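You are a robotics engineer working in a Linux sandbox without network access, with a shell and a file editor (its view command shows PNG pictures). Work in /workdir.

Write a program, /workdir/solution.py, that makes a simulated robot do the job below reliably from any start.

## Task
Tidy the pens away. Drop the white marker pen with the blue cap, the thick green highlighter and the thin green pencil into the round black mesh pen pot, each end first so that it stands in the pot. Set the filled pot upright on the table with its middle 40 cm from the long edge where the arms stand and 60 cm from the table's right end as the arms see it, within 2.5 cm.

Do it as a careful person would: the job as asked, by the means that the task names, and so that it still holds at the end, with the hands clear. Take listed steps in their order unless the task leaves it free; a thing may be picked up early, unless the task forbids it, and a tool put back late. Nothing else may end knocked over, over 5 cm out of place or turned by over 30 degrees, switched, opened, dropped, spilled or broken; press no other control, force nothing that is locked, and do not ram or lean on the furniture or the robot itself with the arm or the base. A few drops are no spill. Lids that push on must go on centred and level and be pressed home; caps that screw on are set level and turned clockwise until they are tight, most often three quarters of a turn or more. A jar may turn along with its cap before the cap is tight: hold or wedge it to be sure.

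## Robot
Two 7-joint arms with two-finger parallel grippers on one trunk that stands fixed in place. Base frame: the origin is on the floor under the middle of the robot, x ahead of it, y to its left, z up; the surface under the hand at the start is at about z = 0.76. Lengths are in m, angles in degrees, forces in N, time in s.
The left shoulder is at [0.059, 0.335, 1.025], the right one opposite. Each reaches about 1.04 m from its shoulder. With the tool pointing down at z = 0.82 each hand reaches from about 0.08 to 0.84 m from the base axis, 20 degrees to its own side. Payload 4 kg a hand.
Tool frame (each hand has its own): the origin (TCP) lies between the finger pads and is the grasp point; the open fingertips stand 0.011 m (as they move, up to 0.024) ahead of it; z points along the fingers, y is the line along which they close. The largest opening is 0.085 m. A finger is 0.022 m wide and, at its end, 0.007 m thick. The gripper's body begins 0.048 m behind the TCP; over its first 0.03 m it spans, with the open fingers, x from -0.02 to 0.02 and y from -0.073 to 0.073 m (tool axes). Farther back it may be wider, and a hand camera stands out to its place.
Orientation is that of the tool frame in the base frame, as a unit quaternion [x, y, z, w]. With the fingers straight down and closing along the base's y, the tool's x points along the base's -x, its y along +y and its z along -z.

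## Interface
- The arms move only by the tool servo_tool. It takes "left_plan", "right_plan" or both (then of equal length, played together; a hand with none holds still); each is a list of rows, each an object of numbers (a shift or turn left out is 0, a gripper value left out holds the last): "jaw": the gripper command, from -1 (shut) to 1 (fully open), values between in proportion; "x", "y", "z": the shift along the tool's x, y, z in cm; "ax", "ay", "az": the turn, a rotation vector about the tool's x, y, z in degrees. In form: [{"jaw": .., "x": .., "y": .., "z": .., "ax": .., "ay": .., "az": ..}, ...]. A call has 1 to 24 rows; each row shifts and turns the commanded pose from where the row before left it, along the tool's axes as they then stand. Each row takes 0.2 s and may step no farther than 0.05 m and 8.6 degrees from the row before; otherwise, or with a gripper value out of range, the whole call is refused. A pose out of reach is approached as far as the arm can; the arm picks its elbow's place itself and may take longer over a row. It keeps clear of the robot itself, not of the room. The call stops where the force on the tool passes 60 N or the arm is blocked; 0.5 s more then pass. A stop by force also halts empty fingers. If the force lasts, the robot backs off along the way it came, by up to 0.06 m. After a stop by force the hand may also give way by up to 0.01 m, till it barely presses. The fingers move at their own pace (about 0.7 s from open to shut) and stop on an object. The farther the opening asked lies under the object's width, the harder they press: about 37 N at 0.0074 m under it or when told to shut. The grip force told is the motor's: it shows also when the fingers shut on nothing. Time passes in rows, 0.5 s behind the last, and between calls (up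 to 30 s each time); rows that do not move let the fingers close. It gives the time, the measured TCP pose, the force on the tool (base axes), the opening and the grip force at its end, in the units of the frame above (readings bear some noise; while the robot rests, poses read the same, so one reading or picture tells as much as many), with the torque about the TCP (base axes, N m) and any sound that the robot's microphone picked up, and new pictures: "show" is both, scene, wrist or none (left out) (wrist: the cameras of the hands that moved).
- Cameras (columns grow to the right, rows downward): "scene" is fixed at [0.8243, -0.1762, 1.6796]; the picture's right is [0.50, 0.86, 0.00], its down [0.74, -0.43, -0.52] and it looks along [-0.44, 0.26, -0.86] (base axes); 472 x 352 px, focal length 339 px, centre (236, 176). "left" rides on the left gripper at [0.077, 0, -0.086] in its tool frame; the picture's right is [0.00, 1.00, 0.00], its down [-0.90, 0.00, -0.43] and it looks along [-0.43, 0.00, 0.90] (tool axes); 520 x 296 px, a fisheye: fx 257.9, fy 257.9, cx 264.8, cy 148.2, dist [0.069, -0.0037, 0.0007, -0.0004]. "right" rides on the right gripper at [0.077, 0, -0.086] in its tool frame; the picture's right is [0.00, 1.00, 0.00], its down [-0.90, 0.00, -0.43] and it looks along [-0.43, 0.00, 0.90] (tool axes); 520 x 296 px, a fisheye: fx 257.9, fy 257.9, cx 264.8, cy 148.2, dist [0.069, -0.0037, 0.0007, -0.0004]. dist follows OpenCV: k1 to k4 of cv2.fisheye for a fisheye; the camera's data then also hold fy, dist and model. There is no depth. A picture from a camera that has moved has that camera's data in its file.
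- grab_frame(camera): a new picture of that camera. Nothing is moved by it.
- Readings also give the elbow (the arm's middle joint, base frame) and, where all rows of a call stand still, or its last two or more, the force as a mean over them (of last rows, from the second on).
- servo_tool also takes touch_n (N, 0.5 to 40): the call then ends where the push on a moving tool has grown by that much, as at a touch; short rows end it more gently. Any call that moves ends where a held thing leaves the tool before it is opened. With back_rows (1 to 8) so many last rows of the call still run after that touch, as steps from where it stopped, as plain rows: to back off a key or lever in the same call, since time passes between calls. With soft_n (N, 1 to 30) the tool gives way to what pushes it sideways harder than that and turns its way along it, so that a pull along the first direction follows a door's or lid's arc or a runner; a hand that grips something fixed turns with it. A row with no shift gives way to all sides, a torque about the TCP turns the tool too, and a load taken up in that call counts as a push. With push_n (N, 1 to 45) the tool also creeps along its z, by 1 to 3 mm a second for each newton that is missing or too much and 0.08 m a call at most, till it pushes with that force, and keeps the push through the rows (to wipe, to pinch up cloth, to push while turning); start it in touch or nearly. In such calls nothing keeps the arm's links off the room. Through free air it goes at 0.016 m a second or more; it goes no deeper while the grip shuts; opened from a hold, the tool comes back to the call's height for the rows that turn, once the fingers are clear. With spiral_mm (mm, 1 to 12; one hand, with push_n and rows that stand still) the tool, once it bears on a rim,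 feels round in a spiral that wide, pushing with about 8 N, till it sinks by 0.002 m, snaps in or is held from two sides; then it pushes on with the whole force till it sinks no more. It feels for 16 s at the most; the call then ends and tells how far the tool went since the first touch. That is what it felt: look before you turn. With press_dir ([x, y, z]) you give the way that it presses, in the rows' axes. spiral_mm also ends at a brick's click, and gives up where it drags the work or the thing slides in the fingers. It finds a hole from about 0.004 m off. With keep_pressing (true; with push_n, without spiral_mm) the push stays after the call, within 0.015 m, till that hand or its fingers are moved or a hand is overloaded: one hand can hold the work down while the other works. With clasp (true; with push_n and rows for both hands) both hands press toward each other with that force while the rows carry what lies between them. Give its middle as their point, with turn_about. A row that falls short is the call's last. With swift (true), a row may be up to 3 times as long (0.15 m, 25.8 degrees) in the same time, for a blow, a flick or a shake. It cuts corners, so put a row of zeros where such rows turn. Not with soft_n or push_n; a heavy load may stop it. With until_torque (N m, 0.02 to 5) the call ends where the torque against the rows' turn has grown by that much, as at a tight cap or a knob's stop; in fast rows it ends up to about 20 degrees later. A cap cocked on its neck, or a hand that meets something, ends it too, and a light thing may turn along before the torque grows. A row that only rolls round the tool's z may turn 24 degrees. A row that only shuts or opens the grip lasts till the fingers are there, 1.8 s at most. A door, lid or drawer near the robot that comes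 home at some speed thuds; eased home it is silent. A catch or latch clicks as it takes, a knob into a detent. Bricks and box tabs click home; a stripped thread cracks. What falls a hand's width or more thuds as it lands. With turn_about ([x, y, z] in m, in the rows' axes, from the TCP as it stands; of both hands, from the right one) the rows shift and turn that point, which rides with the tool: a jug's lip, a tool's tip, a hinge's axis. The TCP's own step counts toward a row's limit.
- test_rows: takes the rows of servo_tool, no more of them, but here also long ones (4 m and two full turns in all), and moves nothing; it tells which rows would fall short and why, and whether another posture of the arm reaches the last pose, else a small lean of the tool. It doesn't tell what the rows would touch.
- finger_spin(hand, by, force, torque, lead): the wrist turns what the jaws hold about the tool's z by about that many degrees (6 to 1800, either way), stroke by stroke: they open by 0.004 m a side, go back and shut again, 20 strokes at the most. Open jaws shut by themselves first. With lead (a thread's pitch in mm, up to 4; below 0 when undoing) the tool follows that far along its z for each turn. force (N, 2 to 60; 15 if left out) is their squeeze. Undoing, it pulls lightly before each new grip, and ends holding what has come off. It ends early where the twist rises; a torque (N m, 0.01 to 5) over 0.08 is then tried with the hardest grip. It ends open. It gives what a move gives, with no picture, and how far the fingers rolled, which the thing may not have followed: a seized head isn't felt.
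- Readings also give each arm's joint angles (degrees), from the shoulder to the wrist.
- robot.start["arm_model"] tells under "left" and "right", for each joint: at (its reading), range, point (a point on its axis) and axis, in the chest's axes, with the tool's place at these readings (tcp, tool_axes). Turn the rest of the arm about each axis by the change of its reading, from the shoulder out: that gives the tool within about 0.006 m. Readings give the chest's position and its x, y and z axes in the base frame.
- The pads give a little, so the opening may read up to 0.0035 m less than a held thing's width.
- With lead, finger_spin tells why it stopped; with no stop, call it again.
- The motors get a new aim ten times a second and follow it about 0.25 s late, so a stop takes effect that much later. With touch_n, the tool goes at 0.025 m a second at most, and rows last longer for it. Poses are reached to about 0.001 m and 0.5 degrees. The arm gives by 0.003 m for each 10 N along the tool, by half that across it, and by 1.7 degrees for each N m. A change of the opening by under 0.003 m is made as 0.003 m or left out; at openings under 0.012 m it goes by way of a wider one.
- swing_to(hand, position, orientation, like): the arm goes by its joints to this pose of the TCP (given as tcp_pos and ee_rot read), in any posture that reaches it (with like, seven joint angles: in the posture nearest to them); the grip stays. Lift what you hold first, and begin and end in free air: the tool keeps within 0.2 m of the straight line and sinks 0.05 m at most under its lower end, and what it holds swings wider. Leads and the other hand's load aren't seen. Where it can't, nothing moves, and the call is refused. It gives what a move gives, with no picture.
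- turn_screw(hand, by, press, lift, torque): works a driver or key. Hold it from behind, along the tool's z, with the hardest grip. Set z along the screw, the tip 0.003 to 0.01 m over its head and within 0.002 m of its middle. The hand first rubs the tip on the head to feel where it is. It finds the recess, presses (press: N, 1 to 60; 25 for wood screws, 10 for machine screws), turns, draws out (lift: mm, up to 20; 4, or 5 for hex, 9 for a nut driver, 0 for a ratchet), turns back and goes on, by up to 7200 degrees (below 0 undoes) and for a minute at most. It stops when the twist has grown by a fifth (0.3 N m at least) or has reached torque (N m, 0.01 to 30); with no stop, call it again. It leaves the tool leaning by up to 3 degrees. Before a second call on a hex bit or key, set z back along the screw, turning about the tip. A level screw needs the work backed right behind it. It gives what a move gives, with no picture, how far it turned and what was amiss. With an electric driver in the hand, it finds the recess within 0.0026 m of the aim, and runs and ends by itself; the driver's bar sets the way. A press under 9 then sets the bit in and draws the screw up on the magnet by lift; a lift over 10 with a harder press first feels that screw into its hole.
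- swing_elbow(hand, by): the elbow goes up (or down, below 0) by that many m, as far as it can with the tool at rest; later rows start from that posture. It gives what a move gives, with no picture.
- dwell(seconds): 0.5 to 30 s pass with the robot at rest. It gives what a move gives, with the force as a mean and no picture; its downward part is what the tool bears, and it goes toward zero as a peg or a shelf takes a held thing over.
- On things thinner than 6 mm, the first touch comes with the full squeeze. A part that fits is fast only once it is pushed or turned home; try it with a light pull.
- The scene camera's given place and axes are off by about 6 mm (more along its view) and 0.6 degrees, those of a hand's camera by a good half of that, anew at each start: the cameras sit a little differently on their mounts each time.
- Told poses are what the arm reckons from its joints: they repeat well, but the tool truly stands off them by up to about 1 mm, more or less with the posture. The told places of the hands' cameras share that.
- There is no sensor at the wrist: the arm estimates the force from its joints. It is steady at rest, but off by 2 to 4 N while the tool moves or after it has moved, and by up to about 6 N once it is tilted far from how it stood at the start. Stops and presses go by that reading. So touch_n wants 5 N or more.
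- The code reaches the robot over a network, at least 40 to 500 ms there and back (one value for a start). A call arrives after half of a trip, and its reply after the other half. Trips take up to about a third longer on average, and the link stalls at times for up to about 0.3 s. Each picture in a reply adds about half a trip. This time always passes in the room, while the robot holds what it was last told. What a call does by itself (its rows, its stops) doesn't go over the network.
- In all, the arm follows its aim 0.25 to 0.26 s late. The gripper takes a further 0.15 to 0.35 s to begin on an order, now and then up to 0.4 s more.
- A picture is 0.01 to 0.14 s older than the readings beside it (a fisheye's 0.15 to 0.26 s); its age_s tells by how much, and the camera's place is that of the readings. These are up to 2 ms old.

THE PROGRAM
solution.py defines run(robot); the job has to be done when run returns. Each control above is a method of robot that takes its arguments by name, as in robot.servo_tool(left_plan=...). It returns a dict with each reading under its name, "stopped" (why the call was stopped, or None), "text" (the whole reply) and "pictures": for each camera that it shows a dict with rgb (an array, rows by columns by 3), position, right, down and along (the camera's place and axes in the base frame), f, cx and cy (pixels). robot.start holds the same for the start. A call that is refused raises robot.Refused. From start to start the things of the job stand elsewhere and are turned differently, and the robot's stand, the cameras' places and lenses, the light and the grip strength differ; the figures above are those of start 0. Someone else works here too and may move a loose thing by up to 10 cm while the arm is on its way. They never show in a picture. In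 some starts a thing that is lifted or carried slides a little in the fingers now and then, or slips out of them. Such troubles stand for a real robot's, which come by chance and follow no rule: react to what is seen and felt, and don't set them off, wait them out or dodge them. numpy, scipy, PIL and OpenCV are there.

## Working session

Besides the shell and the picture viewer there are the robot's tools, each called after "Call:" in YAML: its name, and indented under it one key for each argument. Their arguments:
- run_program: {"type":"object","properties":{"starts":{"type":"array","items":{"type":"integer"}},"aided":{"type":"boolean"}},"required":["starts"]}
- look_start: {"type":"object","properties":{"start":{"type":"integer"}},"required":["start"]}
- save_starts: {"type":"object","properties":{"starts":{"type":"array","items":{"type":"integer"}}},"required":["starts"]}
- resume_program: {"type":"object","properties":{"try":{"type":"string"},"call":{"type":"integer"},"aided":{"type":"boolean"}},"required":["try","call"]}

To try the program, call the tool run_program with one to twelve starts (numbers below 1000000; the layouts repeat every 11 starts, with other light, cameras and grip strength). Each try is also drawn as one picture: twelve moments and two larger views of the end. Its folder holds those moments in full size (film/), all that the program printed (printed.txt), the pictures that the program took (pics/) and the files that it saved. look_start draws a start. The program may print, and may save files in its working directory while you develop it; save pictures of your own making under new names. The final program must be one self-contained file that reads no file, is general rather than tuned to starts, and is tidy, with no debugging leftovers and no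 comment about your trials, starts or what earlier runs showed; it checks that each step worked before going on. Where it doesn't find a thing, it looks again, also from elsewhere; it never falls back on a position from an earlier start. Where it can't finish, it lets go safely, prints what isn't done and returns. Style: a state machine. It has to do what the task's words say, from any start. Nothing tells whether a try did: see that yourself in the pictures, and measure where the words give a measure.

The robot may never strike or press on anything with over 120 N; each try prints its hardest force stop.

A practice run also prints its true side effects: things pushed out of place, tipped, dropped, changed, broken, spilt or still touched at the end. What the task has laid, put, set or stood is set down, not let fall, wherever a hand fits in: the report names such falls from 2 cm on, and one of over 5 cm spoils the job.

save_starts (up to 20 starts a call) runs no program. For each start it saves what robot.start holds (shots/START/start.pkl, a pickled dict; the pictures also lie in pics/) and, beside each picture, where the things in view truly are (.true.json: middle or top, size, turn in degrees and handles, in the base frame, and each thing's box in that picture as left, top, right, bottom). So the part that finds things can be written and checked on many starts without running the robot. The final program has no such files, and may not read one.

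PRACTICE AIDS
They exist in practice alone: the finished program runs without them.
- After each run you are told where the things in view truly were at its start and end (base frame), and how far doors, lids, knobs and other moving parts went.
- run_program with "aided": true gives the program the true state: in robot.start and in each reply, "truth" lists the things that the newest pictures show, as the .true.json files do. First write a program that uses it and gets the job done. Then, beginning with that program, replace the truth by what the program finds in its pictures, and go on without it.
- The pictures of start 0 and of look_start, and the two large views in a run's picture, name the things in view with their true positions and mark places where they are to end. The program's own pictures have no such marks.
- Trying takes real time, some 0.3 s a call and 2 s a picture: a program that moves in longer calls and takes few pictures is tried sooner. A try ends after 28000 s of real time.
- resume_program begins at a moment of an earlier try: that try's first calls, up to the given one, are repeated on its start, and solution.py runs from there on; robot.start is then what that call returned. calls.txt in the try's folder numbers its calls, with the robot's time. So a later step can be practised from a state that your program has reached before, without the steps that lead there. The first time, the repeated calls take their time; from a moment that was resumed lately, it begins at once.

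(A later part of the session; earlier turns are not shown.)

```bash
cd /workdir/dev && wc -l *.py && cat p1_kin.py
```

```text
   65 base.py
   22 c1.py
   15 c2.py
   15 c3.py
   13 c4.py
    9 c5.py
   24 e1.py
   25 e2.py
   16 g1.py
   20 geo.py
   13 k0.py
    7 k1.py
   23 logger.py
   16 mont.py
   12 o1.py
   19 off.py
  267 p1_kin.py
  138 p2_view.py
  253 p3_find.py
  272 p4_plan.py
   12 show.py
   13 tab.py
 1269 total
"""Drop three pens into the pen pot, then set the pot on its spot on the table.

Everything is found with the two hand cameras. One hand works while the other watches the pot.
Lengths are in metres and angles in radians, unless a name or a comment says otherwise.
"""
from dataclasses import dataclass, field
from itertools import product

import cv2
import numpy as np
from scipy.optimize import least_squares
from scipy.spatial.transform import Rotation

TABLE_Z = 0.76
GOAL_FROM_EDGE, GOAL_FROM_END = 0.40, 0.60
POT_RADIUS, POT_INNER, POT_HEIGHT, POT_FLOOR = 0.040, 0.037, 0.098, 0.005
MAX_OPENING = 0.085
FINGERTIP, HALF_PAD = 0.024, 0.011
CAMERA_AT, CAMERA_PITCH = np.array([0.077, 0.0, -0.086]), np.radians(25.5)
HANDS = ("right", "left")
OTHER = {"right": "left", "left": "right"}
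SIDE = {"right": -1.0, "left": 1.0}
UP = np.array([0.0, 0.0, 1.0])
FINGERS_DOWN = np.diag([-1.0, 1.0, -1.0])


# ---------------------------------------------------------------- geometry

def norm(v):
    return np.sqrt((np.asarray(v) ** 2).sum(-1))


def unit(v):
    return np.asarray(v, float) / (norm(v)[..., None] + 1e-12)


def level(azimuth):
    """Horizontal unit vectors."""
    return np.stack([np.cos(azimuth), np.sin(azimuth), np.zeros_like(azimuth)], -1)


def at_height(xy, z):
    xy = np.asarray(xy, float)[..., :2]
    return np.concatenate([xy, np.broadcast_to(z, xy.shape[:-1])[..., None]], -1)


def turn(rotvec):
    """Rotation matrices of rotation vectors."""
    rotvec = np.array(rotvec, float)
    return Rotation.from_rotvec(rotvec.reshape(-1, 3)).as_matrix().reshape(rotvec.shape[:-1] + (3, 3))


def apply(matrix, v):
    return (matrix @ np.asarray(v, float)[..., None])[..., 0]


def transposed(matrix):
    return np.swapaxes(matrix, -1, -2)


def wrapped(angle):
    return (angle + np.pi) % (2 * np.pi) - np.pi


def combinations(*values):
    """Every combination of the values, as one flat array for each argument."""
    return [grid.ravel() for grid in np.meshgrid(*values, indexing="ij")]


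def segment_distance(points, a, b):
    share = np.clip(((points - a) * (b - a)).sum(-1) / ((b - a) ** 2).sum(-1), 0, 1)
    return norm(points - a - share[..., None] * (b - a))


# A pose is [x, y, z, tilt about x, tilt about y, yaw]. Blending two poses keeps the fingers pointing
# downward, and the yaw can be wound either way round the dead zone of the last joint.

def axes_of(pose):
    return turn(pose[..., 3:] * [1, 1, 0]) @ turn(pose[..., 3:] * [0, 0, 1]) @ FINGERS_DOWN


def make_pose(position, axes):
    fingers = axes[..., 2]
    hinge = np.cross(-UP, fingers)
    tilt = unit(hinge) * np.arctan2(norm(hinge), -fingers[..., 2])[..., None]
    rest = turn(-tilt) @ axes @ FINGERS_DOWN
    yaw = np.arctan2(rest[..., 1, 0], rest[..., 0, 0])
    return np.concatenate([position, tilt[..., :2], yaw[..., None]], -1)


def facing(yaw, pitch):
    """Tool axes with the camera facing along yaw and the fingers swung toward it by pitch."""
    yaw, pitch = np.asarray(yaw, float), np.asarray(pitch, float)
    return turn(yaw[..., None] * UP) @ turn(pitch[..., None] * [0, -1, 0]) @ FINGERS_DOWN


def shifted(pose, shift):
    moved = np.array(pose)
    moved[..., :3] += shift
    return moved


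def camera_pose(position, yaw, look):
    """The pose that puts the hand camera at position, looking ahead of straight down by look."""
    axes = facing(yaw, look - CAMERA_PITCH)
    return make_pose(position - apply(axes, CAMERA_AT), axes)


# ---------------------------------------------------------------- the robot's shape and joints

FINGER_BALLS = 10


def hand_balls(opening):
    """The hand as balls [x, y, z, radius] in the tool frame; the pads come first."""
    half = opening / 2
    drop = 0.013 * (opening / MAX_OPENING) ** 2.5
    pad = [(x, half + 0.006, z - drop, 0.007) for x in (-0.005, 0.005) for z in (0.018, 0.005)]
    pad.append((0, half + 0.007, -0.009 - drop, 0.012))
    links = [(0, half + 0.018, -0.027 - drop, 0.019), (0, 0.5 * half + 0.038, -0.046 - drop, 0.019),
             (0, 0.2 * half + 0.050, -0.066, 0.020), (0, 0.014, -0.068, 0.024), (0, 0.020, -0.092, 0.028),
             (0.062, 0.028, -0.152, 0.026)]
    paired = [(x, side * y, z, r) for x, y, z, r in pad + links for side in (-1, 1)]
    single = [(-0.042, 0, -0.100, 0.029), (0.082, 0, -0.097, 0.023), (0, 0, -0.125, 0.042), (0, 0, -0.165, 0.043),
              (0, 0, -0.210, 0.045), (0, 0, -0.260, 0.048), (0, 0, -0.310, 0.052)]
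    return np.array(paired + single)


def place_balls(balls, position, axes):
    """Centres in the base frame of balls that ride on the tool."""
    return position[..., None, :] + balls[:, :3] @ transposed(axes)


class Arm:
    """Kinematics of one arm, for many postures at once."""

    LINK_RADIUS = 0.055

    def __init__(self, model, chest, chest_axes):
        self.points = np.array(model["point"]) @ chest_axes + chest
        self.axes = unit(model["axis"]) @ chest_axes
        self.tcp = np.array(model["tcp"]) @ chest_axes + chest
        self.tool = Rotation.from_matrix((np.array(model["tool_axes"]) @ chest_axes).T).as_matrix()
        self.reading = np.radians(model["at"])
        self.limits = np.radians(model["range"])
        self.limits[3, 0] = np.radians(10)  # short of the stretched elbow
        self.cross = np.array([np.cross(np.eye(3), axis) for axis in self.axes])

    def forward(self, joints):
        """Tool position and axes, and each joint's point and axis."""
        rot, shift = np.eye(3), np.zeros(joints.shape[:-1] + (3,))
        points, axes = [], []
        for j in range(7):
            angle = (joints[..., j] - self.reading[j])[..., None, None]
            points.append(rot @ self.points[j] + shift)
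            rot = rot @ (np.eye(3) + np.sin(angle) * self.cross[j]
                         + (1 - np.cos(angle)) * (self.cross[j] @ self.cross[j]))
            axes.append(rot @ self.axes[j])
            shift = points[-1] - rot @ self.points[j]
        return rot @ self.tcp + shift, rot @ self.tool, np.stack(points, -2), np.stack(axes, -2)

    def track(self, joints, paths):
        """Joint angles along paths of poses, moving least as the arm does, and each path's worst miss."""
        wanted = axes_of(paths)
        joints = np.broadcast_to(joints, (len(paths), 7))
        course, worst = [], np.zeros(len(paths))
        for step in range(paths.shape[1]):
            for _ in range(3):
                tcp, tool, points, axes = self.forward(joints)
                twist = 0.5 * np.cross(transposed(tool), transposed(wanted[:, step])).sum(1)
                error = np.hstack([paths[:, step, :3] - tcp, 0.3 * twist])
                jacobian = np.concatenate([np.cross(axes, tcp[:, None] - points), 0.3 * axes], -1)
                gram = transposed(jacobian) @ jacobian + 2e-4 * np.eye(6)
                change = (jacobian @ np.linalg.solve(gram, error[..., None]))[..., 0]
                joints = joints + np.clip(change, -0.3, 0.3)
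            worst = np.maximum(worst, norm(error))
            course.append(joints)
        return np.stack(course, 1), worst

    def slack(self, joints):
        """How far the nearest joint is from its end."""
        return np.minimum(joints - self.limits[:, 0], self.limits[:, 1] - joints).min(-1)

    def link_centres(self, joints):
        """Ball centres along the upper arm and the forearm."""
        points = self.forward(joints)[2]
        shoulder, elbow, wrist = points[..., 1, :], points[..., 3, :], points[..., 5, :]
        upper = [shoulder + share * (elbow - shoulder) for share in (0.25, 0.5, 0.75, 1.0)]
        return np.stack(upper + [elbow + share * (wrist - elbow) for share in (0.25, 0.5, 0.75)], -2)


class Halted(Exception):
    """A move was stopped or fell short, or no move could be planned."""


class Body:
    """The robot: its latest readings, and moves along planned ways."""

    def __init__(self, robot):
        self.robot = robot
        self.now = dict(robot.start)
        chest, axes = np.array(self.now["chest position"]), np.array(self.now["chest axes"])
        self.arms = {hand: Arm(self.now["arm_model"][hand], chest, axes) for hand in HANDS}

    def pose(self, hand):
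        axes = Rotation.from_quat(self.now[f"{hand}_ee_rot"]).as_matrix()
        return make_pose(np.array(self.now[f"{hand}_tcp_pos"]), axes)

    def joints(self, hand):
        return np.radians(self.now[f"{hand}_joint angles"])

    def opening(self, hand):
        return self.now[f"{hand}_grip_width"]

    def balls(self, hand):
        """Centres and radii of the whole arm as it stands."""
        pose, balls = self.pose(hand), hand_balls(self.opening(hand))
        links = self.arms[hand].link_centres(self.joints(hand))
        return (np.vstack([place_balls(balls, pose[:3], axes_of(pose)), links]),
                np.concatenate([balls[:, 3], np.full(len(links), Arm.LINK_RADIUS)]))

    def send(self, hand, rows, **options):
        """Plays the rows; returns why they were stopped, or None."""
        for first in range(0, len(rows), 24):
            reply = self.robot.servo_tool(**{f"{hand}_plan": rows[first:first + 24]}, **options)
            self.now.update(reply)
            if reply["stopped"]:
                return reply["stopped"]
        return None

    def rows(self, hand, waypoints, step):
        """Rows from the present pose through the waypoints, none longer than step."""
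        poses = [self.pose(hand)]
        for waypoint in np.atleast_2d(waypoints):
            change = waypoint - poses[-1]
            angle = norm(change[3:5]) + abs(change[5])
            count = int(max(norm(change[:3]) / step, angle / min(0.14, 8 * step))) + 1
            poses += list(poses[-1] + change * np.arange(1, count + 1)[:, None] / count)
        poses = np.array(poses)
        back = transposed(axes_of(poses[:-1]))
        shifts = 100 * apply(back, np.diff(poses[:, :3], axis=0))
        turns = Rotation.from_matrix(back @ axes_of(poses[1:])).as_rotvec(degrees=True)
        return [dict(zip(("x", "y", "z", "ax", "ay", "az"), map(float, row))) for row in np.hstack([shifts, turns])]

    def follow(self, hand, waypoints, step=0.04):
        """Moves through waypoints whose yaw is wound as planned."""
        waypoints = np.array(np.atleast_2d(waypoints))
        stopped = self.send(hand, self.rows(hand, waypoints, step) + [{}])
        miss = self.pose(hand) - waypoints[-1]
        if stopped or norm(miss[:3]) > 0.008 or norm(miss[3:5]) + abs(wrapped(miss[5])) > 0.06:
            raise Halted(f"{hand} hand: {stopped or 'the move fell short'}")

    def near(self, hand, pose):
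        """The pose with its yaw wound nearest to the hand's."""
        yaw = self.pose(hand)[5]
        return np.append(pose[:5], yaw + wrapped(pose[5] - yaw))

    def move(self, hand, pose, step=0.04):
        self.follow(hand, self.near(hand, pose), step)

    def feel_to(self, hand, pose, step, force=6.0):
        """Moves slowly toward the pose; tells whether something was touched on the way."""
        return self.send(hand, self.rows(hand, self.near(hand, pose), step), touch_n=force) is not None

    def grip(self, hand, opening):
        jaw = float(np.clip(2 * opening / MAX_OPENING - 1, -1, 1))
        self.send(hand, [{"jaw": jaw}, {}])
```

```bash
cd /workdir/dev && cat p2_view.py p3_find.py
```

```text
# ---------------------------------------------------------------- pictures

WOOD = np.array([0.382, 0.300, 0.245], np.float32)
WHITE, GREEN, BLUE = range(3)  # channels of the "paint" map


def ramp(values, low, high):
    return np.clip((values - low) / (high - low), 0, 1)


def table_grid(x_range, y_range, step, z=TABLE_Z):
    x, y = np.meshgrid(np.arange(*x_range, step), np.arange(*y_range, step), indexing="ij")
    return np.stack([x, y, np.full_like(x, z)], -1)


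class View:
    """A hand camera's picture, balanced on the table's wood, with the robot masked out."""

    def __init__(self, picture, hand, robot_balls, mount):
        self.hand = hand
        self.told_place = np.array(picture["position"], float)
        self.told_axes = unit([picture["right"], picture["down"], picture["along"]]).T
        self.focal = np.array([picture["f"], picture["fy"]])
        self.centre = np.array([picture["cx"], picture["cy"]])
        self.lens = np.append(np.array(picture["dist"])[::-1], 1.0)
        self.set_mount(mount)
        raw = np.asarray(picture["rgb"], np.float32)
        self.shape = raw.shape[:2]
        self.maps = {"raw": raw}
        colours = self.sample("raw", table_grid((0.3, 0.8), (-0.5, 0.6), 0.01).reshape(-1, 3))
        brown = colours[(colours[:, 0] > 1.1 * colours[:, 1]) & (colours[:, 1] > 1.05 * colours[:, 2])
                        & (colours[:, 0] > 40)]
        wood = np.median(brown, axis=0) if len(brown) > 30 else 255 * WOOD
        rgb = cv2.GaussianBlur(raw * (WOOD / wood), (0, 0), 0.6)
        rgb[self.covered(*robot_balls)] = np.nan
        red, green, blue = np.moveaxis(rgb, -1, 0)
        tone = np.log((rgb + 0.02) / (WOOD + 0.02))
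        light = tone.mean(-1)
        self.maps = {
            "tone": tone,
            "light": light,
            "warm": (red - blue) / (WOOD[0] - WOOD[2]),
            "wood": (1 - ramp(norm(tone - light[..., None]), 0.16, 0.24)) * (1 - ramp(np.abs(light), 0.35, 0.55)),
            "paint": np.stack([ramp(rgb.min(-1), 0.33, 0.60),
                               ramp((green - np.maximum(red, 1.1 * blue) - 0.01) / (green + 0.1), -0.09, 0.21),
                               ramp((blue - np.maximum(red, green)) / (blue + 0.1), 0.05, 0.30)], -1),
        }

    def set_mount(self, mount):
        """Corrects the told camera by a shift and a turn in its own axes."""
        self.place = self.told_place + self.told_axes @ mount[:3]
        self.axes = self.told_axes @ turn(mount[3:])

    def pixels(self, points):
        local = (points - self.place) @ self.axes
        off_axis = np.hypot(local[..., 0], local[..., 1]) + 1e-9
        angle = np.arctan2(off_axis, local[..., 2])
        scale = angle * np.polyval(self.lens, np.minimum(angle, 1.6) ** 2) / off_axis
        return self.centre + self.focal * local[..., :2] * scale[..., None]

    def covered(self, centres, radii):
        """The pixels that these balls cover."""
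        covered = np.zeros(self.shape, np.uint8)
        angles = np.linspace(0, 2 * np.pi, 16, endpoint=False)[:, None]
        for centre, radius in zip(centres, radii):
            ray, reach = unit(centre - self.place), norm(centre - self.place)
            if ray @ self.axes[:, 2] > 0.3 and reach > 1.5 * radius:
                side = unit(np.cross(ray, self.axes[:, 1]))
                outline = centre + (1.05 * radius + 0.003) * (np.cos(angles) * side + np.sin(angles) * np.cross(ray, side))
                cv2.fillPoly(covered, [self.pixels(outline).round().astype(np.int32)], 1)
        return covered > 0

    def sample(self, name, points, behind=None):
        """A map's values at the points; NaN where they are out of sight or behind the given balls."""
        image = self.maps[name]
        if behind is not None:
            image = image.copy()
            image[self.covered(*behind)] = np.nan
        pixels = self.pixels(points).astype(np.float32).reshape(-1, 2)
        count = len(pixels)
        pixels = np.resize(pixels, (count // 1024 + 1, 1024, 2))
        values = cv2.remap(image, pixels, None, cv2.INTER_LINEAR, borderValue=(np.nan,) * 4)
        return values.reshape((-1,) + image.shape[2:])[:count].reshape(points.shape[:-1] + image.shape[2:])

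    def on_table(self, points, mount):
        """Where the rays to the given table points would meet the table with another mount."""
        rays = (points - self.place) @ self.axes @ (self.told_axes @ turn(mount[3:])).T
        place = self.told_place + self.told_axes @ mount[:3]
        return place + rays * (TABLE_Z - place[2]) / rays[..., 2:]


def blur_within(image, mask, sigma):
    weight = mask.astype(np.float32)
    total = cv2.GaussianBlur(np.where(mask, image, 0).astype(np.float32), (0, 0), sigma)
    return total / (cv2.GaussianBlur(weight, (0, 0), sigma) + 1e-6)


def calibrate_mounts(views):
    """Each hand camera's mount error, found by laying the views' wood grain over one another."""
    step = 0.002
    grid = table_grid((0.29, 0.85), (-0.55, 0.55), step)
    spread = np.tile([0.003] * 3 + [0.006] * 3, 2)
    mounts = np.zeros((2, 6))
    for sigma in (4.0, 4.0, 3.0, 2.0, 2.0, 1.3, 1.3, 1.3):
        grains, masks, flows = [], [], []
        for view in views:
            index = HANDS.index(view.hand)
            view.set_mount(mounts[index])
            wood = (view.sample("wood", grid) > 0.5) & (norm(grid - view.place) < 0.6)
            mask = cv2.erode(wood.astype(np.uint8), np.ones((9, 9))) > 0
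            light = view.sample("light", grid)
            grains.append(blur_within(light, mask, sigma) - blur_within(light, mask, 3 * sigma))
            masks.append(cv2.erode(mask.astype(np.uint8), np.ones((int(4 * sigma) | 1,) * 2)) > 0)
            coarse = grid[::2, ::2]
            flow = np.zeros(coarse.shape[:2] + (2, 12))
            for k, nudge in enumerate(1e-4 * np.eye(6)):
                flow[..., 6 * index + k] = (view.on_table(coarse, mounts[index] + nudge) - coarse)[..., :2] / 1e-4
            flows.append(flow)
        normal = np.diag(spread ** -2.0)
        pull = -normal @ mounts.ravel()
        for a in range(len(views)):
            for b in range(a):
                both = (masks[a] & masks[b])[::2, ::2]
                if both.sum() < 200:
                    continue
                slope = np.stack(np.gradient((grains[a] + grains[b]) / 2, step), -1)[::2, ::2][both]
                rows = np.einsum("ni,nij->nj", slope, flows[a][both] - flows[b][both])
                differ = (grains[a] - grains[b])[::2, ::2][both]
                noise = 1.5 * np.median(np.abs(differ)) + 1e-4
                weight = 0.02 / (noise ** 2 + (differ / 2) ** 2)
                normal += rows.T @ (weight[:, None] * rows)
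                pull += rows.T @ (weight * differ)
        mounts += np.linalg.solve(normal, pull).reshape(2, 6)
    for view in views:
        view.set_mount(mounts[HANDS.index(view.hand)])
    return dict(zip(HANDS, mounts))


# ---------------------------------------------------------------- finding things

RIM_Z, FLOOR_Z = TABLE_Z + POT_HEIGHT, TABLE_Z + POT_FLOOR
SEARCH_X, SEARCH_Y = (0.16, 1.0), (-0.76, 0.80)
PAD_MIDDLE = np.array([0.0, 0.0, 0.014])
RANDOM = np.random.default_rng(0)


@dataclass(frozen=True)
class Pen:
    """A kind of pen. Bands are (from, to, paint), measured along it from its middle."""
    name: str
    length: float
    radius: float
    bands: tuple

    @property
    def main_band(self):
        return max((band for band in self.bands if band[2] != WHITE), key=lambda band: band[1] - band[0])


PENS = (
    Pen("marker", 0.135, 0.009, ((-0.067, -0.059, BLUE), (-0.059, 0.018, WHITE), (0.018, 0.067, BLUE))),
    Pen("highlighter", 0.122, 0.0085, ((-0.061, -0.053, WHITE), (-0.053, 0.016, GREEN), (0.016, 0.022, WHITE),
                                       (0.022, 0.061, GREEN))),
    Pen("pencil", 0.172, 0.004, ((-0.080, -0.063, WHITE), (-0.063, 0.072, GREEN))),
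)


@dataclass
class Sighting:
    """Where a pen is, and how well the pictures agree."""
    pen: Pen
    middle: np.ndarray
    axis: np.ndarray
    score: float = 1.0

    @property
    def ends(self):
        return self.middle + np.outer([-0.5, 0.5], self.axis) * self.pen.length

    @property
    def balls(self):
        """The pen as balls [x, y, z, radius]."""
        return np.column_stack([np.linspace(*self.ends, 17), np.full(17, self.pen.radius)])

    @property
    def foot(self):
        return min(self.ends, key=lambda end: end[2])

    @property
    def head(self):
        return max(self.ends, key=lambda end: end[2])


def climb(score, starts, spread, keep=6, rounds=10, brood=40):
    """The best parameters and their score, by random hill climbing from the best few starts."""
    scores = score(starts)
    chosen = []
    for index in np.argsort(-scores):
        if all(np.abs((starts[index] - starts[other]) / spread).max() > 1.5 for other in chosen):
            chosen.append(index)
        if len(chosen) == keep:
            break
    best = starts[chosen]
    for stage in range(rounds):
        steps = RANDOM.normal(size=(len(best), brood, best.shape[1])) * spread * 0.75 ** stage
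        steps[:, 0] = 0
        tries = best[:, None] + steps
        scores = score(tries.reshape(-1, best.shape[1])).reshape(len(best), brood)
        best = tries[np.arange(len(best)), scores.argmax(1)]
    return best[scores.max(1).argmax()], float(scores.max())


def pen_stencil(pen):
    """Points on and round the pen as (along, across), each with its weight on the three paints."""
    points, weights = [], []
    colour = np.eye(3)[pen.main_band[2]]
    inner, outer = 0.6 * pen.radius, pen.radius + 0.005
    for start, end, paint in pen.bands:
        count = max(1, round((end - start) / 0.009))
        share = (end - start) / count
        for along in start + share * (np.arange(count) + 0.5):
            own = share * np.eye(3)[paint] * (0.7 if paint == WHITE else 1.0)
            points += [(along, across) for across in (-inner, 0, inner, -outer, outer)]
            weights += [0.4 * own, 0.2 * own, 0.4 * own] + [-0.45 * own] * 2
    coloured = [band for band in pen.bands if band[2] != WHITE]
    for edge, outward in ((coloured[0][0], -1), (coloured[-1][1], 1)):
        for gap in (0.004, 0.009, 0.016):
            points.append((edge + outward * gap, 0))
            weights.append(-0.006 * colour)
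    return np.array(points), np.array(weights)


def pen_score(views, pen, middle, axis, others=()):
    """How well the views show the pen in each given place, from 0 to 1.

    A point that no view shows, or that lies on the pixels of another pen of its colour, counts a little.
    """
    stencil, weights = pen_stencil(pen)
    worth = np.clip(weights, 0, None).sum(1)
    spine = middle[:, None] + stencil[:, :1] * axis[:, None]
    gain, seen = 0.05 * 0.25 * worth, 0.05
    for view in views:
        points = spine + stencil[:, 1:] * unit(np.cross(axis, middle - view.place))[:, None]
        value = (view.sample("paint", points) * weights).sum(-1)
        for other in others:
            value = np.where(covered_by(view, other, points), 0.25 * worth, value)
        trust = np.minimum(1, (0.4 / norm(middle - view.place)) ** 2)[:, None]
        gain = gain + trust * np.nan_to_num(value)
        seen = seen + trust * np.isfinite(value)
    return (gain / seen).sum(1) / worth.sum()


def covered_by(view, sighting, points):
    """Which points lie on the same pixels as the sighted pen."""
    first, last = view.pixels(sighting.ends)
    width = view.focal[0] * (sighting.pen.radius + 0.001) / norm(sighting.middle - view.place)
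    return segment_distance(view.pixels(points), first, last) < width


def grain_direction(points):
    """The azimuth along which a patch of points is longest."""
    x, y = (points - points.mean(0)).T
    return np.arctan2(2 * x @ y, x @ x - y @ y) / 2


def find_lying(views, pen, others=()):
    """The best place for the pen lying on the table, or None."""
    start, end, paint = pen.main_band
    height = TABLE_Z + pen.radius
    grid = table_grid(SEARCH_X, SEARCH_Y, 0.003, height)
    samples = np.array([view.sample("paint", grid)[..., paint] for view in views])
    painted = grid[np.nansum(samples, 0) > 0.4 * np.maximum(1, np.isfinite(samples).sum(0))][:, :2]
    if len(painted) < 8:
        return None
    seeds = painted[RANDOM.permutation(len(painted))[:500]]
    turns = np.array([grain_direction(painted[norm(painted - seed) < 0.035]) for seed in seeds])
    turns = np.concatenate([turns, turns + np.pi])
    starts = np.column_stack([np.vstack([seeds, seeds]) - level(turns)[:, :2] * (start + end) / 2, turns])

    def score(x):
        return pen_score(views, pen, at_height(x, height), level(x[:, 2]), others)

    best, _ = climb(score, starts, np.array([0.005, 0.005, 0.06]), rounds=6)
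    reverse = best + np.append(level(best[2])[:2] * (start + end), np.pi)
    best, quality = climb(score, np.array([best, reverse]), np.array([0.002, 0.002, 0.02]))
    return Sighting(pen, at_height(best, height), level(best[2]), quality)


def find_standing(views, pen, pot, others=()):
    """The best place for the pen standing in the pot."""
    room = POT_INNER - pen.radius + 0.002

    def places(x):
        """x holds where the pen meets the floor and the mouth, its foot's height, and which end is up."""
        foot, mouth = (xy * np.minimum(1, room / norm(xy))[:, None] for xy in (x[:, :2], x[:, 2:4]))
        foot = at_height(pot[:2] + foot, FLOOR_Z + np.clip(x[:, 4], 0, 0.02))
        rising = unit(at_height(pot[:2] + mouth, RIM_Z) - foot)
        return foot + rising * pen.length / 2, rising * np.sign(x[:, 5:])

    starts = np.column_stack([RANDOM.uniform(-room, room, (2000, 4)), np.full(2000, 0.002), RANDOM.choice([-9, 9], 2000)])
    best, quality = climb(lambda x: pen_score(views, pen, *places(x), others), starts,
                          np.array([0.005] * 4 + [0.003, 1]), keep=8, rounds=9)
    middle, axis = places(best[None])
    return Sighting(pen, middle[0], axis[0], quality)


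def find_held(views, held, pose, others=()):
    """The pen as it now sits in the fingers, in the tool frame; it may have slid or swung between the pads."""
    axes = axes_of(pose)
    pivot = held.middle + held.axis * ((PAD_MIDDLE - held.middle) @ held.axis)
    across = np.cross([0, 1, 0], held.axis)

    def places(x):
        """x holds a slide along the pen, a shift across it, a swing between the pads and a little side play."""
        axis = unit(turn(x[:, 2:3] * [0, 1, 0]) @ held.axis + x[:, 4:] * [0, 1, 0])
        slide = (held.middle - pivot) @ held.axis + x[:, :1]
        return pivot + x[:, 1:2] * across + x[:, 3:4] * [0, 1, 0] + slide * axis, axis

    def score(x):
        middle, axis = places(x)
        doubt = ((x / [0.25, 0.06, 4.0, 0.015, 0.3]) ** 2).sum(1)
        return pen_score(views, held.pen, pose[:3] + middle @ axes.T, axis @ axes.T, others) - doubt

    starts = RANDOM.normal(size=(1200, 5)) * [0.012, 0.003, 0.4, 0, 0] * RANDOM.uniform(size=(1200, 1))
    best, quality = climb(score, starts, np.array([0.004, 0.002, 0.04, 0.001, 0.015]))
    middle, axis = places(best[None])
    return Sighting(held.pen, middle[0], axis[0], quality)


def pot_score(views, centres):
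    """How well the views show an upright pot at each centre: a grey floor disc below a thin dark rim."""
    ring = level(np.linspace(0, 2 * np.pi, 32, endpoint=False))
    rim_z = RIM_Z - 0.002
    circles = [(0.034, FLOOR_Z), (0.045, TABLE_Z), (0.033, rim_z), (0.0385, rim_z), (0.044, rim_z)]
    points = at_height(centres, 0.0)[:, None, None] + np.array([r * ring + z * UP for r, z in circles])
    gain, seen = np.zeros((2, len(centres))), np.zeros((2, len(centres)))
    for view in views:
        floor, table, inside, rim, outside = np.moveaxis(np.clip(view.sample("warm", points), -0.1, 1.3), 1, 0)
        ridge = 0.6 * np.minimum(inside, outside) + 0.2 * (inside + outside) - rim
        cues = np.array([np.clip(table - floor, 0, 0.7) / 0.7, np.clip(ridge, -0.1, 0.3) / 0.3])
        trust = np.minimum(1, (0.4 / norm(at_height(centres, TABLE_Z) - view.place)) ** 2)
        gain += trust * np.nansum(cues, -1)
        seen += trust * np.isfinite(cues).sum(-1)
    base, rim = gain / np.maximum(seen, 20)
    return 0.35 * base + 0.65 * rim


def find_pot(views):
    """The pot's centre on the table and how well the views agree."""
    grid = table_grid(SEARCH_X, SEARCH_Y, 0.004)
    warm = np.clip([view.sample("warm", grid) for view in views], 0, 1)
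    count = np.isfinite(warm).sum(0)
    grey = 1 - np.nansum(warm, 0) / np.maximum(count, 1)
    radius = norm(np.mgrid[-14:15, -14:15].T) * 0.004
    disc, collar = radius < 0.036, (radius > 0.043) & (radius < 0.056)
    response = cv2.filter2D(np.where(count > 0, grey, 0), -1, disc / disc.sum() - collar / collar.sum())
    starts = grid.reshape(-1, 3)[np.argsort(-response.ravel())[:1200], :2]
    best, quality = climb(lambda x: pot_score(views, x), starts, np.array([0.004, 0.004]), keep=4, rounds=8, brood=24)
    return at_height(best, TABLE_Z), quality


def find_table_edge(views, inner_point, outward, span):
    """The first unbroken straight edge outward of inner_point, as (point, outward normal), or None."""
    offsets = np.arange(0, 0.40, 0.001)
    found = []
    for skew in np.radians(np.arange(-4, 4.1, 0.5)):
        normal = level(outward + skew)
        points = (inner_point + offsets[:, None, None] * normal
                  + np.arange(-span / 2, span / 2, 0.005)[:, None] * np.cross(UP, normal))
        steps = []
        for view in views:
            tone = view.sample("tone", points)
            tone = (tone[:, 2:] + tone[:, 1:-1] + tone[:, :-2]) / 3
            step = tone[6:] - tone[:-6]
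            steps.append(norm(2 * step - step.mean(-1, keepdims=True)))
        steps = np.array(steps)
        count = np.isfinite(steps).sum(0)
        step = np.nansum(np.minimum(steps, 0.8), 0) / np.maximum(count, 1)
        profile = np.sort(step, axis=1)[:, step.shape[1] // 4:step.shape[1] // 2].mean(1)
        found.append((profile, normal))
    profiles = np.array([profile for profile, _ in found])
    strong = np.flatnonzero(profiles.max(0) > max(0.17, 0.35 * profiles.max()))
    if not len(strong):
        return None
    window = profiles[:, strong[0]:strong[0] + 15]
    row = window.max(1).argmax()
    peak = np.clip(window[row] - 0.6 * window[row].max(), 0, None)
    offset = offsets[strong[0] + 3] + 0.001 * (peak @ np.arange(len(peak))) / peak.sum()
    return inner_point + offset * found[row][1], found[row][1]
```

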